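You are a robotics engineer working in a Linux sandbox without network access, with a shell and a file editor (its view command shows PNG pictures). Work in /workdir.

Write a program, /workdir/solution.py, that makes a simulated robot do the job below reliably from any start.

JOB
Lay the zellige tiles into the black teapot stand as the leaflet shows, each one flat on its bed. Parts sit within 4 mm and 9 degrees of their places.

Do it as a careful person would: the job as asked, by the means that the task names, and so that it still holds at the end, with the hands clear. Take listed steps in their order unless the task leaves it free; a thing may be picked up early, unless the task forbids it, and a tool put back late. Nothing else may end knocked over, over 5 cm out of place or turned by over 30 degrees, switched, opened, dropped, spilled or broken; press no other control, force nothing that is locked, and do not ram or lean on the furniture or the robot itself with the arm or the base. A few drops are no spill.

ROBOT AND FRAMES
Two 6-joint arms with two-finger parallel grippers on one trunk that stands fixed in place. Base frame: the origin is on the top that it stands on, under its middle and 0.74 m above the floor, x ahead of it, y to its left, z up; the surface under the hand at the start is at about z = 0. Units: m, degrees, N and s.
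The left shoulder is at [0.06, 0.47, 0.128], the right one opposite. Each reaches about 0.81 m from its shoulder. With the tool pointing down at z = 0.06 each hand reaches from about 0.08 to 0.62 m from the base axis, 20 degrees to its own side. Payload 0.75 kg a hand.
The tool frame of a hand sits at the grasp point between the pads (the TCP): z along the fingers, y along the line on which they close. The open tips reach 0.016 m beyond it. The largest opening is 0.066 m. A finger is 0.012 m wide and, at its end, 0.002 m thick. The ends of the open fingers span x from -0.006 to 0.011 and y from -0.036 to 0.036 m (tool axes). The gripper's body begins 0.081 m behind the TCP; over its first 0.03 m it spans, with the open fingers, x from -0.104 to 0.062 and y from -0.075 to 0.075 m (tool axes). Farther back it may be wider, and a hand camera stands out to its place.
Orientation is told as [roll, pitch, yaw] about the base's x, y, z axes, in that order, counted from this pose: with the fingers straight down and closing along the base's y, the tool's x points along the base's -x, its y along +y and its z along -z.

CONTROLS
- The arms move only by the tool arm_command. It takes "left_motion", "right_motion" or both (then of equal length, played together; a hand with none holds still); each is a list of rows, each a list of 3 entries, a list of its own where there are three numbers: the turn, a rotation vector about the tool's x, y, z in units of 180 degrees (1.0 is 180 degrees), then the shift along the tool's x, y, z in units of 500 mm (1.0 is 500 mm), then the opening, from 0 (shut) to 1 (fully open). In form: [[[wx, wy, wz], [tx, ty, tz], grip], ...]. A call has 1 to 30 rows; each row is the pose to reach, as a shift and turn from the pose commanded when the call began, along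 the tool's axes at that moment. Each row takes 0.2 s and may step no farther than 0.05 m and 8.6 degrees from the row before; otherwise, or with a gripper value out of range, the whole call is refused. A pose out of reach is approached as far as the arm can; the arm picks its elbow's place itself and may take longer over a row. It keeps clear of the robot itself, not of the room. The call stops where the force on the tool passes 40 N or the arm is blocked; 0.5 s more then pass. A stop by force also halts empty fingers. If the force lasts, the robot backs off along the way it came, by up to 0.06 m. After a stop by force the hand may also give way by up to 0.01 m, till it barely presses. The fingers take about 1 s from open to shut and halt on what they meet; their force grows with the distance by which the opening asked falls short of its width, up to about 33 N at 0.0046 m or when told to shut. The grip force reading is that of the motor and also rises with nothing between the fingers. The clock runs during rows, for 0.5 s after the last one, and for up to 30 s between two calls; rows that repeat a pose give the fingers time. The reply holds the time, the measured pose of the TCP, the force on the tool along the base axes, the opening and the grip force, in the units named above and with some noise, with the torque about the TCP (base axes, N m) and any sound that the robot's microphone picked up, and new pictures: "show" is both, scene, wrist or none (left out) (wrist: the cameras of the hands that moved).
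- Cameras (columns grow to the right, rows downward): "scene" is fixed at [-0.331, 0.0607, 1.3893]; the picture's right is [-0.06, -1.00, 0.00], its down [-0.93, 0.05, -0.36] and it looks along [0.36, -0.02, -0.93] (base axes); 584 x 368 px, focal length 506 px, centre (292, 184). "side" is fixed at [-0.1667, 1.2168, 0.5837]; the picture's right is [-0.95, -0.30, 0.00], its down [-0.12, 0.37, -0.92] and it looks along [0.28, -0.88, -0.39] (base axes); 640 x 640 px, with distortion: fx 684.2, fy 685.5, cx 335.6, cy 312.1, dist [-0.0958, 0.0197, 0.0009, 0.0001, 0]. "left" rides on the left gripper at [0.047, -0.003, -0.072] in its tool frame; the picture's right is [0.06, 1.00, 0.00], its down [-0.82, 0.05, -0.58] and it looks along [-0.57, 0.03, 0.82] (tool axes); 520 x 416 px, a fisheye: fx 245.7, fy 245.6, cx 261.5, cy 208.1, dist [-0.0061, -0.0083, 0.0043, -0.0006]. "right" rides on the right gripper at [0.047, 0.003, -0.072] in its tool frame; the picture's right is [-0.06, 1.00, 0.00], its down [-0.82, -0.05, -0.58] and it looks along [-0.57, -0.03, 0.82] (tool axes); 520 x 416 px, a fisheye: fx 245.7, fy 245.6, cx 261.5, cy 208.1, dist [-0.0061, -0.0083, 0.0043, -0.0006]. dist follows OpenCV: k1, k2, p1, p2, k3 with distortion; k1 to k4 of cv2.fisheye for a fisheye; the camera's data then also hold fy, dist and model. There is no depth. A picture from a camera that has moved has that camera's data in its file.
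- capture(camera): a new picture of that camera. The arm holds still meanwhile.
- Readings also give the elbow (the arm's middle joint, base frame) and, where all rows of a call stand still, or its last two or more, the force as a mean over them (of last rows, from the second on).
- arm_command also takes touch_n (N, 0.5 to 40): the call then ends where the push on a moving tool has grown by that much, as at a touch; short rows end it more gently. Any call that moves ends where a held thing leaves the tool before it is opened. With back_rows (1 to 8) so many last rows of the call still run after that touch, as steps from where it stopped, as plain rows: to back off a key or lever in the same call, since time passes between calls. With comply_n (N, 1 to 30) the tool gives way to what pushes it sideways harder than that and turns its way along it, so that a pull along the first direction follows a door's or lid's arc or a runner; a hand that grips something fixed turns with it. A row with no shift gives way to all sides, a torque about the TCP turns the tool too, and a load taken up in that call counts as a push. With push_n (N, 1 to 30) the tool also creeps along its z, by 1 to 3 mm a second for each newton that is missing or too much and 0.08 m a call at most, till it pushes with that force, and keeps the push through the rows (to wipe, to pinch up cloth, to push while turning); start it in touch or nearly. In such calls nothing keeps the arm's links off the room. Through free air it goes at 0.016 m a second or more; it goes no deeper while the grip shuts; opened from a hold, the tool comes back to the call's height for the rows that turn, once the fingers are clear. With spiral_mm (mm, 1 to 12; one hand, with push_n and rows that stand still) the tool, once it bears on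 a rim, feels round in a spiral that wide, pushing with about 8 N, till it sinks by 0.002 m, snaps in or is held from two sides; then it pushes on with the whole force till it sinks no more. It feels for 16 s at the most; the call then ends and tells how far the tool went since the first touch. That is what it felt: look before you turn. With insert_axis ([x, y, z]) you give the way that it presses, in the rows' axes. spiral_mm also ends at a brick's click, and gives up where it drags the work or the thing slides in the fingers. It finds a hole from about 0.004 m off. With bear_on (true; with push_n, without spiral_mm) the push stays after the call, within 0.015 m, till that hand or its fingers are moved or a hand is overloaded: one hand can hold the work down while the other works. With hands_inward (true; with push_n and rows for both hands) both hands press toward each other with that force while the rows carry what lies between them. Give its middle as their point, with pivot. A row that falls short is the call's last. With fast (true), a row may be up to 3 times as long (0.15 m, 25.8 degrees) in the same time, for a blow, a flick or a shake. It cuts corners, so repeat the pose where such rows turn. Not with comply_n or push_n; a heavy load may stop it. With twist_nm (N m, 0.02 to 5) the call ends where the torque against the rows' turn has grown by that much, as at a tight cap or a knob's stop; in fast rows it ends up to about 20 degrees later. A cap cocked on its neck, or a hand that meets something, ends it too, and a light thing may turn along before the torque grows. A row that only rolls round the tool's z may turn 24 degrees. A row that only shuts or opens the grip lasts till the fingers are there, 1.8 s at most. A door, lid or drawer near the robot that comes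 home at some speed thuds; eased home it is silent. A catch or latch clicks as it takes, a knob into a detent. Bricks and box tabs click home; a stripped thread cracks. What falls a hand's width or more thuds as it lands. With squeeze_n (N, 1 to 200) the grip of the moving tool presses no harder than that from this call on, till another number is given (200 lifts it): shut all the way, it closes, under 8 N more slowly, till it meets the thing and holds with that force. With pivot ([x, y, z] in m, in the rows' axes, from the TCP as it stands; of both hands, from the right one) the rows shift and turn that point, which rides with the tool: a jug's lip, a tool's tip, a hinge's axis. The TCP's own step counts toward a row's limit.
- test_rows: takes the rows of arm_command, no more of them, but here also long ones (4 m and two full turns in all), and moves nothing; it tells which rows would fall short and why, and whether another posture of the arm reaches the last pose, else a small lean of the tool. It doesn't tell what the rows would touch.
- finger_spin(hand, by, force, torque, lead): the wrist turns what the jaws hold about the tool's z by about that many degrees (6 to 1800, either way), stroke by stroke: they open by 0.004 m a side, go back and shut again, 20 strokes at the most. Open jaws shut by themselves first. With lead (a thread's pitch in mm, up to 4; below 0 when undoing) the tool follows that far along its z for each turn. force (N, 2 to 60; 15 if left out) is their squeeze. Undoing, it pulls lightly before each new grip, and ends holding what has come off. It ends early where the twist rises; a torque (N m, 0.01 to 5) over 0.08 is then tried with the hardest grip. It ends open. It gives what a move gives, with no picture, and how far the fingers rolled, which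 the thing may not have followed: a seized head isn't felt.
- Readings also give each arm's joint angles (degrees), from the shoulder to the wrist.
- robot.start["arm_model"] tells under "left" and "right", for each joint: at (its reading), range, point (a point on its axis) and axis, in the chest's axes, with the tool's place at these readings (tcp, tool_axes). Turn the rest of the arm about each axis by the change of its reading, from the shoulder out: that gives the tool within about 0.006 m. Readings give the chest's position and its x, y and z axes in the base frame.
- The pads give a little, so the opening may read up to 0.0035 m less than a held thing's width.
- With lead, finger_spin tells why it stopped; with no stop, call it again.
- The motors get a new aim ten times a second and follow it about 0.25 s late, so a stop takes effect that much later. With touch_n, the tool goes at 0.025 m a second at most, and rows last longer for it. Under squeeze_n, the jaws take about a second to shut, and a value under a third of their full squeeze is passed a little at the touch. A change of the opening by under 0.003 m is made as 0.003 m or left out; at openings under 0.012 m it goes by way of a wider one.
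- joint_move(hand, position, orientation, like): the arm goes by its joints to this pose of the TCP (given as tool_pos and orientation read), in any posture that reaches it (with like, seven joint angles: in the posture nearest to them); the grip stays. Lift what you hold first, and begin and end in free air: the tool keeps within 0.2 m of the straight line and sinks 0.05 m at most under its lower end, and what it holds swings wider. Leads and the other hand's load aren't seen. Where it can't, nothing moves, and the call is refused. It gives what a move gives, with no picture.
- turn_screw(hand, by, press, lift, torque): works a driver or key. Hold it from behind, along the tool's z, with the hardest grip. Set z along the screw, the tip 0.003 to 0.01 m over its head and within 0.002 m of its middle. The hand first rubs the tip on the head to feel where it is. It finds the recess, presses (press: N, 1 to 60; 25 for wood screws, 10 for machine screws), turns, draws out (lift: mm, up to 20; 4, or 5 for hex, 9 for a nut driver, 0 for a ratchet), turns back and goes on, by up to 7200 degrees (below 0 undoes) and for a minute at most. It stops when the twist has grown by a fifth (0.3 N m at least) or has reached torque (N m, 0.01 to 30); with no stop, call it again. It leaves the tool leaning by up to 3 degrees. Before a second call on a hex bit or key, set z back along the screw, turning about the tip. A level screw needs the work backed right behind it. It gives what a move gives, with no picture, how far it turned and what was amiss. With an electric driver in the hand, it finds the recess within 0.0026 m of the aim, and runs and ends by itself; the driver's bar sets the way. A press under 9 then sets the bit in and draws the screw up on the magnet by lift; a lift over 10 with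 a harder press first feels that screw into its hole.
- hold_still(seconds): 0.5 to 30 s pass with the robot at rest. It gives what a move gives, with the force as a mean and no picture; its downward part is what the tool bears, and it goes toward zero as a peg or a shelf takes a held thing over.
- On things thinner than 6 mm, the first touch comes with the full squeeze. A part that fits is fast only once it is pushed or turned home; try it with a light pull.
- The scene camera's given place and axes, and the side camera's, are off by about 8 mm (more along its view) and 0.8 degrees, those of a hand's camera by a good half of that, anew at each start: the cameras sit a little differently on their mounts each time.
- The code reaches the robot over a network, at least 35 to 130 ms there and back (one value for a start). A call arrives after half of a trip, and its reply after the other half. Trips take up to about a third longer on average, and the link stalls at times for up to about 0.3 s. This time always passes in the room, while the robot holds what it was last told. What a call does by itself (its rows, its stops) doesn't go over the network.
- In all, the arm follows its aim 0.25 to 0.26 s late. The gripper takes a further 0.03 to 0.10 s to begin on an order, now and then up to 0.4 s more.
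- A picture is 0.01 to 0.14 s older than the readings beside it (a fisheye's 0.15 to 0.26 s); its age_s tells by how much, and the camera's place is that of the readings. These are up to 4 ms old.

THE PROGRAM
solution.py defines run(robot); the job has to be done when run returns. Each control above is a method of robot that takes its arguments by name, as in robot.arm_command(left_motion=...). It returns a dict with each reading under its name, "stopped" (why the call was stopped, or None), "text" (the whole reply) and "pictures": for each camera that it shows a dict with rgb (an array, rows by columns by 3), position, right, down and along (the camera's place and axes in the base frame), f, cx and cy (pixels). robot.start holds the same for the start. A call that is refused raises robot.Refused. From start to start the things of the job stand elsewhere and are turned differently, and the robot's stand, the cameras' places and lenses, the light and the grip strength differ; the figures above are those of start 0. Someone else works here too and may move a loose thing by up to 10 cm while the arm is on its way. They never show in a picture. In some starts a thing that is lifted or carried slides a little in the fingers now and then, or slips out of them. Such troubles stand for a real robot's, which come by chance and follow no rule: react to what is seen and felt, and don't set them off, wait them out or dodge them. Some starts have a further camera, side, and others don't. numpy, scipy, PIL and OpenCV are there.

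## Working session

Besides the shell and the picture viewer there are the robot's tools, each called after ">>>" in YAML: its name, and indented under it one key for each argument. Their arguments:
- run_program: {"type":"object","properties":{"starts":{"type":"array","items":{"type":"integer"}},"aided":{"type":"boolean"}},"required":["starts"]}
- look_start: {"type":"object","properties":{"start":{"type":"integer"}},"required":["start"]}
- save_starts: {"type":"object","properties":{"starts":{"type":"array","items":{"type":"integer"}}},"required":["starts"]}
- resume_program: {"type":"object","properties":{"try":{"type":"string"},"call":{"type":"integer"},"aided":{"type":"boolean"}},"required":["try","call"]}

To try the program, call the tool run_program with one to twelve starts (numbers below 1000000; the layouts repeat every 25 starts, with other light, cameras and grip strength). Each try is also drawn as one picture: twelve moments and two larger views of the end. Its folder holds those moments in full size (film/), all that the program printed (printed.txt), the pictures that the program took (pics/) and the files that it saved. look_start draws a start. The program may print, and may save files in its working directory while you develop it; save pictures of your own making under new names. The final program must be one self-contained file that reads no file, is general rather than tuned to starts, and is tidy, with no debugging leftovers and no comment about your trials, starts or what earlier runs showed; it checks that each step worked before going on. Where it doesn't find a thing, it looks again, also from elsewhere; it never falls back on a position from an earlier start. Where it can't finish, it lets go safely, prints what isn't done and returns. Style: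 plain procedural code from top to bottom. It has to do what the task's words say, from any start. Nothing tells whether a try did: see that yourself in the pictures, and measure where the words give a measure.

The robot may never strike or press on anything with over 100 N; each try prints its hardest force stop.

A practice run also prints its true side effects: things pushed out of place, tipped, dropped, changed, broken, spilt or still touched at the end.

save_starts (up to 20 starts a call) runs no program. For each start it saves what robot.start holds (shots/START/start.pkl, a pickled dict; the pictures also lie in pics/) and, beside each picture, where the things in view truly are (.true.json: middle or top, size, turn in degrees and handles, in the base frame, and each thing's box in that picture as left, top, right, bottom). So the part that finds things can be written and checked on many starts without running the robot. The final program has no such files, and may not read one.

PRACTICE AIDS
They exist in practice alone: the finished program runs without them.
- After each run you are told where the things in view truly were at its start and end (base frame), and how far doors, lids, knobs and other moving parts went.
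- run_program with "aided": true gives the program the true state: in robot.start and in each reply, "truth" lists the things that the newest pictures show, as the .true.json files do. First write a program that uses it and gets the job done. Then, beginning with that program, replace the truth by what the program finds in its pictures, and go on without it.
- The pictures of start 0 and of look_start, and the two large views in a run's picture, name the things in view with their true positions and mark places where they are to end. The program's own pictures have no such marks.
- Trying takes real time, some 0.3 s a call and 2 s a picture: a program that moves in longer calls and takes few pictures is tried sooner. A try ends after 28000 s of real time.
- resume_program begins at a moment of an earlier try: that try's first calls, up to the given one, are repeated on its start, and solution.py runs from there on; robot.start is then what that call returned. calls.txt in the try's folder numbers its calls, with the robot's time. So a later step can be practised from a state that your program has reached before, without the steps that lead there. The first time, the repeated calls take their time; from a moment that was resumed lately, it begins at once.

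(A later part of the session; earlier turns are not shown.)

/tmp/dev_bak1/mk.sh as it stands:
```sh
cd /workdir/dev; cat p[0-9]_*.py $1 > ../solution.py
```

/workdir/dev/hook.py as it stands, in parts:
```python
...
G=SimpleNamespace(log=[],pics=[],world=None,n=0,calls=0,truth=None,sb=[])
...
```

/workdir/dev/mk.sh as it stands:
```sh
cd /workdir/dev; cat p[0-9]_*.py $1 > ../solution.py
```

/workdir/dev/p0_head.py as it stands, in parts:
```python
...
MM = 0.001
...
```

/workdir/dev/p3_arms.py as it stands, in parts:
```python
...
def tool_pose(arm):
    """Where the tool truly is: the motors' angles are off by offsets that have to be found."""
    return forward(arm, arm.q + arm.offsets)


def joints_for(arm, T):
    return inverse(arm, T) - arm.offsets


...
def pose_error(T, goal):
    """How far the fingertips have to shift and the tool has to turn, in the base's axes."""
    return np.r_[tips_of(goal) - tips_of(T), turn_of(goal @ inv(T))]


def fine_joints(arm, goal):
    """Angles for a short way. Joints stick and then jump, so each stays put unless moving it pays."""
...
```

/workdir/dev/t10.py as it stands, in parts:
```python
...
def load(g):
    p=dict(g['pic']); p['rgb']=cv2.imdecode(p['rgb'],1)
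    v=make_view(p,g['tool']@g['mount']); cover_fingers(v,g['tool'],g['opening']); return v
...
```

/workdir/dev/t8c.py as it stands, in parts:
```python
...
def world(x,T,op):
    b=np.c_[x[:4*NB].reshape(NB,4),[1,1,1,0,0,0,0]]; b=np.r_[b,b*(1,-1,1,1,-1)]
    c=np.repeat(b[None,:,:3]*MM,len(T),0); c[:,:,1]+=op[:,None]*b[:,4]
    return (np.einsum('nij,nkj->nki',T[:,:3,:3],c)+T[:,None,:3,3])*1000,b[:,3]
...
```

```bash
cd /workdir; sed -n 424,446p runs/032_start114/calls.txt | cut -c1-220; grep -n "SEATED 1\|SEATED 3" runs/033_start143/log.txt | grep "337\|315\|star" | cut -c1-120; awk '/SEATED 1 True white 315/{for(i=NR-16;i<NR;i++)print a[i]} {a[NR]=$0}' runs/033_start143/log.txt | cut -c1-150
```

```text
424 655.6 s arm_command
425 656.5 s arm_command
426 659.1 s arm_command
427 660.4 s arm_command
428 661.7 s arm_command
429 663.3 s arm_command
430 664.3 s arm_command
431 665.7 s arm_command
432 666.6 s arm_command
433 667.8 s arm_command
434 668.8 s arm_command
435 669.9 s arm_command
436 670.9 s arm_command
437 671.9 s arm_command
438 673.0 s arm_command
439 674.6 s arm_command
440 675.6 s arm_command
441 677.3 s arm_command
442 678.5 s arm_command
443 680.5 s arm_command
444 682.5 s arm_command
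445 684.2 s arm_command
446 684.6 s test_rows
57: SEATED 1 True star 0 [ 0.2  1.3 -0.9 -0.5 -0.1  0.3] 0.99 107 s(-0.0,1.0,1d,z25,t0)
255: SEATED 1 True green 337 [-0.8  0.1  0.  -0.   0.  -0.4] 0.98 67 p(-0.7,0.6,-0d,z25,t0)
352: SEATED 1 True white 315 [ 0.1  0.  -0.2 -0.1  0.1 -0.5] 0.98 65 d(0.2,0.3,0d,z25,t0)
479: SEATED 3 True star 0 [-0.3 -0.1  0.3  0.2  0.1  0.3] 0.92 316 s(0.0,-0.0,1d,z25,t0)
486: SEATED 3 True green 337 [-1.6  1.3  0.3  1.1  0.5  0.8] 0.99 149 p(-2.4,2.1,2d,z25,t0)
490: SEATED 3 True white 315 [ 0.5  0.  -0.3 -1.1  0.2 -0.5] 0.99 174 d(0.2,0.3,0d,z25,t0)
  pic 99 call 467 t=674 left tips [314.5  -6.8  52.7] open 18.3
   held d [-0.1  0.  -0.1 -0.1 -0.1  0.1] 0.80 n7 tile [314.3  -6.1  59.1]
   stand d [ 0.2 -0.6 -1.6 -0.1 -0.3  0.3] 0.68 310
    settle z 47.3 True 4 [-0.8  1.8  0.3  0.4 -0.1  0.4] F [0.0, -1.0, -4.0]
    settle z 38.0 True 1 [ 0.4 -0.5  0.7  0.3 -0.1  0.4] F [6.3, -11.4, -0.2]
  pic 100 call 473 t=682 left tips [315.6  -6.6  37.4] open 18.3
   held d [ 0.1  0.  -0.  -0.  -0.  -0.1] 0.85 n7 tile [315.3  -5.8  43.8]
   stand d [-0.   0.3  0.6  0.1  0.2 -0. ] 0.67 258
    settle z 38.0 True 4 [-0.1 -0.  -0.6  0.2 -0.7  0. ] F [4.9, -12.3, -0.9]
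  pic 101 call 478 t=689 left tips [310.6  -1.2  38.6] open 18.3
   held d [ 0.   0.   0.  -0.  -0.   0.3] 0.85 n7 tile [310.4  -0.5  45. ]
   stand d [-0.   0.2 -0.  -0.  -0.   0.1] 0.66 316
    settle z 37.4 True 0 [-0.1  0.1 -1.2  0.2 -0.7  0.4] F [5.3, -11.0, -0.4]
    settle z 34.0 True 1 [ 0.2  0.  -0.7  0.3 -0.7  0.4] F [4.4, -9.6, -0.5]
  pic 102 call 483 t=697 left tips [310.1  -0.3  63.5] open 65.5
   stand d [ 0.1 -0.3 -0.3 -0.1 -0.2 -0.2] 0.72 385
```

```bash
cd /workdir/dev; cat > nlog.py <<'EOF'

# ======== dev: nudge log
G.nud=[]; G.inlay=None
_nu=nudge
def nudge(arm,goal):
    r=dict(q0=arm.q,aim0=arm.aim,rising=arm.lag_rising.copy(),falling=arm.lag_falling.copy(),T0=tool_pose(arm),goal=goal,arm=arm.name,offsets=arm.offsets,call=G.calls,settle=G.sid,lay=G.inlay,stand=G.world.stand if G.world and hasattr(G.world,'stand') else None)
    far=np.linalg.norm(pose_error(tool_pose(arm),goal)[:3])>15*MM
    r['want']=joints_for(arm,goal) if far else fine_joints(arm,goal)
    _nu(arm,goal); r.update(q1=arm.q,aim1=arm.aim,T1=tool_pose(arm)); G.nud.append(r)
G.sid=0
_st2=settle
def settle(*a):
    G.sid+=1; return _st2(*a)
_lay=lay
def lay(world,arm):
    G.inlay=(arm.load.kind,G.sid)
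    try: return _lay(world,arm)
    finally: G.inlay=None
_run2=run
def run(robot):
    try: _run2(robot)
    finally: pickle.dump(G.nud,open('nud.pkl','wb'))
EOF
cat hook.py nlog.py > hook3.py; sh mk.sh hook3.py
```

```text
(no output)
```

>>> run_program:
  starts: [168,193,164,189,155]
  aided: true

```text
start 168: the program ran to its end; ended at 1121 s after 745 calls; force stops 1, the hardest at 40 N; side effects: none; picture: runs/035_start168/film.png
truly, at the start (base frame, m): teapot stand middle [0.268, 0.041, 0.013], turned 89.0 degrees; star tile middle [0.553, -0.219, 0.008], turned 76.0 degrees; petal tile middle [0.117, 0.348, 0.008], turned 144.0 degrees; diamond tile middle [0.516, 0.48, 0.008], turned 158.0 degrees; diamond tile middle [0.373, 0.425, 0.008], turned 40.0 degrees; petal tile middle [0.386, 0.252, 0.008], turned 28.0 degrees; diamond tile middle [0.466, -0.24, 0.008], turned 151.0 degrees; diamond tile middle [0.432, 0.022, 0.008], turned -151.0 degrees; diamond tile middle [0.28, 0.321, 0.008], turned -127.0 degrees; petal tile middle [0.237, -0.212, 0.008], turned -137.0 degrees; diamond tile middle [0.233, 0.462, 0.008], turned 106.0 degrees; petal tile middle [0.218, 0.279, 0.008], turned -6.0 degrees; diamond tile middle [0.436, -0.455, 0.008], turned 96.0 degrees; diamond tile middle [0.267, -0.362, 0.008], turned 106.0 degrees; petal tile middle [0.365, -0.177, 0.008], turned 134.0 degrees; petal tile middle [0.301, -0.183, 0.008], turned 39.0 degrees
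truly, at the end (base frame, m): teapot stand middle [0.297, 0.104, 0.013], turned 89.0 degrees; star tile middle [0.297, 0.103, 0.025], turned 90.0 degrees; petal tile middle [0.341, 0.122, 0.025], turned 22.0 degrees; diamond tile middle [0.295, 0.046, 0.025], turned 90.0 degrees; diamond tile middle [0.338, 0.062, 0.025], turned -44.0 degrees; petal tile middle [0.34, 0.085, 0.025], turned -23.0 degrees; diamond tile middle [0.338, 0.145, 0.025], turned -134.0 degrees; diamond tile middle [0.354, 0.103, 0.025], turned 179.0 degrees; diamond tile middle [0.256, 0.146, 0.025], turned 135.0 degrees; petal tile middle [0.278, 0.06, 0.025], turned -113.0 degrees; diamond tile middle [0.296, 0.163, 0.025], turned 90.0 degrees; petal tile middle [0.314, 0.059, 0.025], turned -68.0 degrees; diamond tile middle [0.238, 0.106, 0.025], turned -1.0 degrees; diamond tile middle [0.254, 0.062, 0.025], turned 44.0 degrees; petal tile middle [0.315, 0.147, 0.025], turned 67.0 degrees; petal tile middle [0.253, 0.085, 0.025], turned -159.0 degrees
laid 17 cpu 49 setbacks 2

start 193: the program ran to its end; ended at 951 s after 627 calls; force stops 0; side effects: none; picture: runs/035_start193/film.png
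truly, at the start (base frame, m): teapot stand middle [0.268, 0.041, 0.013], turned 89.0 degrees; star tile middle [0.553, -0.219, 0.008], turned 76.0 degrees; petal tile middle [0.117, 0.348, 0.008], turned 144.0 degrees; diamond tile middle [0.515, 0.481, 0.008], turned 158.0 degrees; diamond tile middle [0.373, 0.425, 0.008], turned 40.0 degrees; petal tile middle [0.386, 0.252, 0.008], turned 28.0 degrees; diamond tile middle [0.466, -0.24, 0.008], turned 151.0 degrees; diamond tile middle [0.432, 0.022, 0.008], turned -151.0 degrees; diamond tile middle [0.28, 0.321, 0.008], turned -127.0 degrees; petal tile middle [0.237, -0.212, 0.008], turned -137.0 degrees; diamond tile middle [0.233, 0.462, 0.008], turned 106.0 degrees; petal tile middle [0.218, 0.279, 0.008], turned -6.0 degrees; diamond tile middle [0.436, -0.455, 0.008], turned 96.0 degrees; diamond tile middle [0.267, -0.362, 0.008], turned 106.0 degrees; petal tile middle [0.365, -0.177, 0.008], turned 134.0 degrees; petal tile middle [0.301, -0.183, 0.008], turned 39.0 degrees
truly, at the end (base frame, m): teapot stand middle [0.268, 0.041, 0.013], turned 89.0 degrees; star tile middle [0.267, 0.04, 0.025], turned 133.0 degrees; petal tile middle [0.313, 0.058, 0.025], turned 22.0 degrees; diamond tile middle [0.268, 0.101, 0.025], turned 89.0 degrees; diamond tile middle [0.227, 0.084, 0.025], turned -45.0 degrees; petal tile middle [0.311, 0.023, 0.025], turned -23.0 degrees; diamond tile middle [0.211, 0.041, 0.025], turned 179.0 degrees; diamond tile middle [0.326, 0.04, 0.025], turned 179.0 degrees; diamond tile middle [0.309, 0.001, 0.025], turned 137.0 degrees; petal tile middle [0.249, -0.002, 0.025], turned -113.0 degrees; diamond tile middle [0.31, 0.081, 0.025], turned 43.0 degrees; petal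 tile middle [0.285, -0.004, 0.025], turned -68.0 degrees; diamond tile middle [0.225, -0.001, 0.025], turned -136.0 degrees; diamond tile middle [0.267, -0.019, 0.025], turned 89.0 degrees; petal tile middle [0.287, 0.086, 0.025], turned 67.0 degrees; petal tile middle [0.224, 0.024, 0.025], turned -159.0 degrees
laid 17 cpu 36 setbacks 1

start 164: the program ran to its end; ended at 905 s after 632 calls; force stops 0; side effects: none; picture: runs/035_start164/film.png
truly, at the start (base frame, m): teapot stand middle [0.228, -0.001, 0.013], turned -168.0 degrees; star tile middle [0.034, -0.322, 0.008], turned -24.0 degrees; petal tile middle [0.323, 0.193, 0.008], turned 138.0 degrees; diamond tile middle [0.333, 0.373, 0.008], turned -94.0 degrees; diamond tile middle [0.396, -0.02, 0.008], turned -91.0 degrees; petal tile middle [0.475, 0.414, 0.008], turned -44.0 degrees; diamond tile middle [0.209, -0.178, 0.008], turned 102.0 degrees; diamond tile middle [0.364, -0.198, 0.008], turned -86.0 degrees; diamond tile middle [0.194, 0.299, 0.008], turned 128.0 degrees; petal tile middle [0.15, -0.216, 0.008], turned 177.0 degrees; diamond tile middle [0.207, 0.188, 0.008], turned 19.0 degrees; petal tile middle [0.255, 0.614, 0.008], turned -37.0 degrees; diamond tile middle [0.052, 0.085, 0.008], turned -57.0 degrees; diamond tile middle [-0.035, -0.106, 0.008], turned 9.0 degrees; petal tile middle [0.284, -0.357, 0.008], turned -59.0 degrees; petal tile middle [0.244, -0.259, 0.008], turned 70.0 degrees
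truly, at the end (base frame, m): teapot stand middle [0.228, -0.001, 0.013], turned -168.0 degrees; star tile middle [0.227, -0.002, 0.025], turned -78.0 degrees; petal tile middle [0.201, 0.039, 0.025], turned 125.0 degrees; diamond tile middle [0.214, 0.057, 0.025], turned -77.0 degrees; diamond tile middle [0.285, 0.011, 0.025], turned -168.0 degrees; petal tile middle [0.219, -0.047, 0.025], turned -100.0 degrees; diamond tile middle [0.197, -0.049, 0.025], turned 57.0 degrees; diamond tile middle [0.24, -0.059, 0.025], turned -78.0 degrees; diamond tile middle [0.179, 0.032, 0.025], turned 148.0 degrees; petal tile middle [0.182, 0.007, 0.025], turned 169.0 degrees; diamond tile middle [0.277, -0.032, 0.025], turned -32.0 degrees; petal tile middle [0.254, -0.039, 0.025], turned -55.0 degrees; diamond tile middle [0.169, -0.013, 0.025], turned -167.0 degrees; diamond tile middle [0.258, 0.05, 0.025], turned -123.0 degrees; petal tile middle [0.236, 0.047, 0.025], turned 80.0 degrees; petal tile middle [0.267, 0.028, 0.025], turned 34.0 degrees
laid 17 cpu 35 setbacks 1

start 189: the program ran to its end; ended at 923 s after 606 calls; force stops 0; side effects: none; picture: runs/035_start189/film.png
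truly, at the start (base frame, m): teapot stand middle [0.228, -0.001, 0.013], turned -168.0 degrees; star tile middle [0.033, -0.322, 0.008], turned -24.0 degrees; petal tile middle [0.323, 0.193, 0.008], turned 138.0 degrees; diamond tile middle [0.333, 0.373, 0.008], turned -94.0 degrees; diamond tile middle [0.396, -0.02, 0.008], turned -91.0 degrees; petal tile middle [0.475, 0.414, 0.008], turned -44.0 degrees; diamond tile middle [0.208, -0.178, 0.008], turned 102.0 degrees; diamond tile middle [0.364, -0.199, 0.008], turned -86.0 degrees; diamond tile middle [0.194, 0.299, 0.008], turned 128.0 degrees; petal tile middle [0.15, -0.216, 0.008], turned 177.0 degrees; diamond tile middle [0.207, 0.188, 0.008], turned 19.0 degrees; petal tile middle [0.255, 0.614, 0.008], turned -37.0 degrees; diamond tile middle [0.052, 0.085, 0.008], turned -57.0 degrees; diamond tile middle [-0.035, -0.106, 0.008], turned 9.0 degrees; petal tile middle [0.284, -0.357, 0.008], turned -59.0 degrees; petal tile middle [0.243, -0.259, 0.008], turned 70.0 degrees
truly, at the end (base frame, m): teapot stand middle [0.228, -0.001, 0.013], turned -168.0 degrees; star tile middle [0.227, -0.001, 0.025], turned -78.0 degrees; petal tile middle [0.2, 0.038, 0.025], turned 125.0 degrees; diamond tile middle [0.215, 0.056, 0.025], turned -78.0 degrees; diamond tile middle [0.284, 0.013, 0.025], turned -168.0 degrees; petal tile middle [0.274, -0.009, 0.025], turned -9.0 degrees; diamond tile middle [0.196, -0.051, 0.025], turned 57.0 degrees; diamond tile middle [0.241, -0.057, 0.025], turned -76.0 degrees; diamond tile middle [0.178, 0.03, 0.025], turned 147.0 degrees; petal tile middle [0.181, 0.008, 0.025], turned 169.0 degrees; diamond tile middle [0.277, -0.032, 0.025], turned -31.0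 degrees; petal tile middle [0.255, -0.04, 0.025], turned -55.0 degrees; diamond tile middle [0.257, 0.048, 0.025], turned -122.0 degrees; diamond tile middle [0.17, -0.014, 0.025], turned -170.0 degrees; petal tile middle [0.235, 0.045, 0.025], turned 80.0 degrees; petal tile middle [0.266, 0.028, 0.025], turned 34.0 degrees
laid 17 cpu 35 setbacks 1

start 155: the program ran to its end; ended at 1089 s after 723 calls; force stops 0; side effects: none; picture: runs/035_start155/film.png
truly, at the start (base frame, m): teapot stand middle [0.257, 0.133, 0.013], turned -86.0 degrees; star tile middle [0.047, -0.268, 0.008], turned 65.0 degrees; petal tile middle [0.358, 0.598, 0.008], turned 150.0 degrees; diamond tile middle [0.403, -0.022, 0.008], turned 164.0 degrees; diamond tile middle [0.413, 0.196, 0.008], turned 89.0 degrees; petal tile middle [0.061, 0.132, 0.008], turned 65.0 degrees; diamond tile middle [0.37, -0.178, 0.008], turned 62.0 degrees; diamond tile middle [0.432, -0.279, 0.008], turned -171.0 degrees; diamond tile middle [0.162, 0.287, 0.008], turned -23.0 degrees; petal tile middle [0.176, -0.304, 0.008], turned 150.0 degrees; diamond tile middle [0.416, 0.117, 0.008], turned 2.0 degrees; petal tile middle [0.486, 0.519, 0.008], turned -44.0 degrees; diamond tile middle [0.445, -0.151, 0.008], turned -16.0 degrees; diamond tile middle [0.243, -0.163, 0.008], turned -130.0 degrees; petal tile middle [0.175, -0.048, 0.008], turned -87.0 degrees; petal tile middle [0.287, -0.082, 0.008], turned -85.0 degrees
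truly, at the end (base frame, m): teapot stand middle [0.257, 0.133, 0.013], turned -86.0 degrees; star tile middle [0.258, 0.132, 0.025], turned -42.0 degrees; petal tile middle [0.235, 0.176, 0.025], turned 116.0 degrees; diamond tile middle [0.315, 0.137, 0.025], turned -176.0 degrees; diamond tile middle [0.261, 0.074, 0.025], turned 94.0 degrees; petal tile middle [0.213, 0.148, 0.025], turned 160.0 degrees; diamond tile middle [0.251, 0.191, 0.025], turned 94.0 degrees; diamond tile middle [0.218, 0.088, 0.025], turned -131.0 degrees; diamond tile middle [0.213, 0.173, 0.025], turned -41.0 degrees; petal tile middle [0.242, 0.088, 0.025], turned -108.0 degrees; diamond tile middle [0.3, 0.095, 0.025], turned -41.0 degrees; petal tile middle [0.279, 0.091, 0.025], turned -63.0 degrees; diamond tile middle [0.199, 0.129, 0.025], turned -177.0 degrees; diamond tile middle [0.296, 0.178, 0.025], turned -131.0 degrees; petal tile middle [0.3, 0.118, 0.025], turned -18.0 degrees; petal tile middle [0.299, 0.154, 0.025], turned 29.0 degrees
laid 17 cpu 41 setbacks 2
```

```bash
cd /workdir/dev; sh mk.sh; cmp ../solution.py /tmp/final_v1.py && echo same; wc -l ../solution.py; ls /workdir /workdir/dev; ls /workdir/runs | tail -30
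```

```text
same
1772 ../solution.py
/workdir:
dev
pics
runs
shots
solution.py
start0

/workdir/dev:
a11.py
a11b.py
a11c.py
a12.py
an1.py
an2.py
an3.py
an4.py
an5.py
an6.py
an7.py
ba1.pkl
ba1.py
ba1g.pkl
ba2.py
cal1.pkl
cal1.py
cal2.pkl
cal2.py
chk.py
dl.py
drops.pkl
drops.py
e.py
e1.py
e10.py
e2.py
e3.py
e4.py
e5.py
e6.py
e7.py
e8.py
e9.py
ed1.py
ev.py
ev.sh
exp_base.py
fing.pkl
fing.py
fing2.py
fit1.py
fit2.py
guard_x.pkl
hook.py
hook2.py
hook3.py
inject.py
kin.py
lf1.py
lf2.py
lib.py
lint.py
m.py
m_scene0.png
m_scene1.png
mk.sh
mki.sh
mont.py
nlog.py
o1.pkl
o1.txt
o2.pkl
p0_head.py
p1_shapes.py
p2_vision.py
p3_arms.py
p4_moves.py
p5_setup.py
p6_tiles.py
p7_plan.py
p8_check.py
p8_stray.py
p8_work.py
p8_xfetch.py
p9_run.py
push.py
r34.txt
rect.py
shift.py
slides.py
t.py
t1.py
t10.py
t11.py
t12.py
t13.pkl
t13.py
t14.py
t15.py
t16.py
t17.py
t18.py
t19.py
t2.py
t20.py
t21.py
t22.pkl
t22.py
t23.py
t24.py
t25.py
t26.py
t27.py
t28.pkl
t28.py
t29.pkl
t29.py
t3.py
t30.py
t31.py
t32.py
t33.py
t34.py
t35.py
t4.py
t5.py
t6.py
t7.py
t8.py
t8b.py
t8c.py
t9.py
v.png
v2.png
vw.py
worst.py
x1.py
z1.py
032_start133
033_start134
033_start135
033_start136
033_start137
033_start138
033_start139
033_start140
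033_start141
033_start142
033_start143
033_start144
033_start150
034_start20
034_start201
034_start205
034_start21
034_start210
034_start214
034_start216
034_start218
034_start22
034_start23
034_start233
034_start24
035_start155
035_start164
035_start168
035_start189
035_start193
```

```bash
cd /workdir; grep -n "STOP\|PRINT" runs/035_start168/log.txt | head -60; cat runs/035_start168/printed.txt | head -40
```

```text
13:  STOP call 43 stopped in row 21 (right hand): the force on the tool passed its limit at 40 N (the readings are from after the stop); the commanded pose is now the measured one | {'left_tool_pos': [0.2303, 0.4838, 0.1295], 'left_grip_width': 0.066, 'right_tool_pos': [0.2481, 0.0077, 0.0344], 'right_grip_width': 0.0657}
15:PRINT call 43 Setback: the right arm did not get there: stopped in row 21 (right hand): the force on the tool passed its limit at 40 N (the readings are from after the stop); the commanded pose is now the measured one.
541:PRINT call 745 All tiles are laid and seated.
laid 17 cpu 49 setbacks 2
```

```bash
cd /workdir; sed -n 1,30p runs/035_start168/log.txt | cut -c1-300; sed -n 30,50p runs/035_start168/calls.txt | cut -c1-250; ls runs/035_start168 runs/035_start168/pics | head -60
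```

```text
  pic 0 call 3 t=4 left tips [300.9 458.9 236. ] open 66.0
  pic 1 call 6 t=8 right tips [ 300.9 -458.6  236.1] open 66.0
  pic 2 call 12 t=16 left tips [198.9 183.9 200.7] open 66.0
  pic 3 call 15 t=20 left tips [162.9  40.9  98.5] open 66.0
  pic 4 call 18 t=26 left tips [308.5 103.8 159.8] open 66.0
  pic 5 call 21 t=33 left tips [106.1 370.9 243.3] open 66.0
  pic 6 call 24 t=39 left tips [244.9 107.   77.8] open 66.0
  pic 7 call 27 t=45 left tips [427.1  53.8 117.9] open 66.0
  pic 8 call 32 t=56 right tips [ 193.4 -149.8  201.1] open 66.0
  pic 9 call 35 t=61 right tips [143.2 -13.6  97. ] open 66.0
  pic 10 call 38 t=67 right tips [286.5 -61.9 159.3] open 66.0
  pic 11 call 41 t=74 right tips [  99.2 -361.8  242.9] open 66.0
  STOP call 43 stopped in row 21 (right hand): the force on the tool passed its limit at 40 N (the readings are from after the stop); the commanded pose is now the measured one | {'left_tool_pos': [0.2303, 0.4838, 0.1295], 'left_grip_width': 0.066, 'right_tool_pos': [0.2481, 0.0077, 0.0344], 'right_
  PLAYFAIL q-aim [ 0.2 -2.   1.4 -0.   2.6  0.9] q [68.9 48.6 60.1 -1.  71.4 -7.7] 21 time: 80.0 left_tool_pos: [0.2303, 0.4838, 0.1295] left_orientation: [8.7, -11.0, -15.6] left_force:
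PRINT call 43 Setback: the right arm did not get there: stopped in row 21 (right hand): the force on the tool passed its limit at 40 N (the readings are from after the stop); the commanded pose is now the measured one.
  pic 12 call 47 t=85 left tips [298.3 458.1 238.3] open 66.0
  pic 13 call 50 t=90 right tips [ 301.8 -459.5  233.2] open 66.0
  pic 14 call 56 t=97 left tips [211.5 237.3 199.2] open 66.0
  pic 15 call 59 t=101 left tips [211.9  85.5  99.4] open 66.0
  pic 16 call 62 t=107 left tips [327.  160.9 158.5] open 66.0
  pic 17 call 65 t=114 left tips [119.4 375.1 241.5] open 66.0
  pic 18 call 68 t=119 left tips [264.6 165.1  79.3] open 66.0
  pic 19 call 71 t=125 left tips [452.4 162.9 118.2] open 66.0
  pic 20 call 76 t=136 right tips [226.6 -62.4 201.5] open 66.0
  pic 21 call 79 t=140 right tips [198.1  50.9  99.7] open 66.0
  pic 22 call 82 t=146 right tips [309.1 -32.9 154.2] open 66.0
  pic 23 call 85 t=152 right tips [ 150.  -255.3  247.2] open 66.0
  pic 24 call 88 t=159 right tips [281.4  30.3  79.8] open 66.0
   offsets miss [0.2 0.2 0.3 0.4 0.3 0.2 0.2 0.3 0.2 0.2]
  pic 25 call 91 t=165 right tips [382.5 -45.4 115.8] open 66.0
30 51.4 s test_rows
31 55.6 s arm_command
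32 56.4 s arm_command
33 57.3 s test_rows
34 60.5 s arm_command
35 61.3 s arm_command
36 62.0 s test_rows
37 66.6 s arm_command
38 67.4 s arm_command
39 68.2 s test_rows
40 73.4 s arm_command
41 74.2 s arm_command
42 74.9 s test_rows
43 80.0 s arm_command
44 82.4 s arm_command
45 83.3 s joint_move
46 84.5 s arm_command
47 85.3 s arm_command
48 87.5 s joint_move
49 88.7 s arm_command
50 89.5 s arm_command
runs/035_start168:
calls.txt
film
film.png
log.txt
nud.pkl
pics
pics.pkl
printed.txt
solution.py

runs/035_start168/pics:
000_left.json
000_left.png
000_right.json
000_right.png
000_scene.json
000_scene.png
000_side.json
000_side.png
003_left.json
003_left.png
007_right.json
007_right.png
010_scene.json
010_scene.png
014_left.json
014_left.png
017_left.json
017_left.png
022_left.json
022_left.png
026_left.json
026_left.png
030_left.json
030_left.png
034_left.json
034_left.png
040_right.json
040_right.png
044_right.json
044_right.png
048_right.json
048_right.png
053_right.json
053_right.png
060_left.json
060_left.png
064_right.json
064_right.png
068_scene.json
068_scene.png
071_left.json
071_left.png
075_left.json
075_left.png
079_left.json
079_left.png
083_left.json
083_left.png
```

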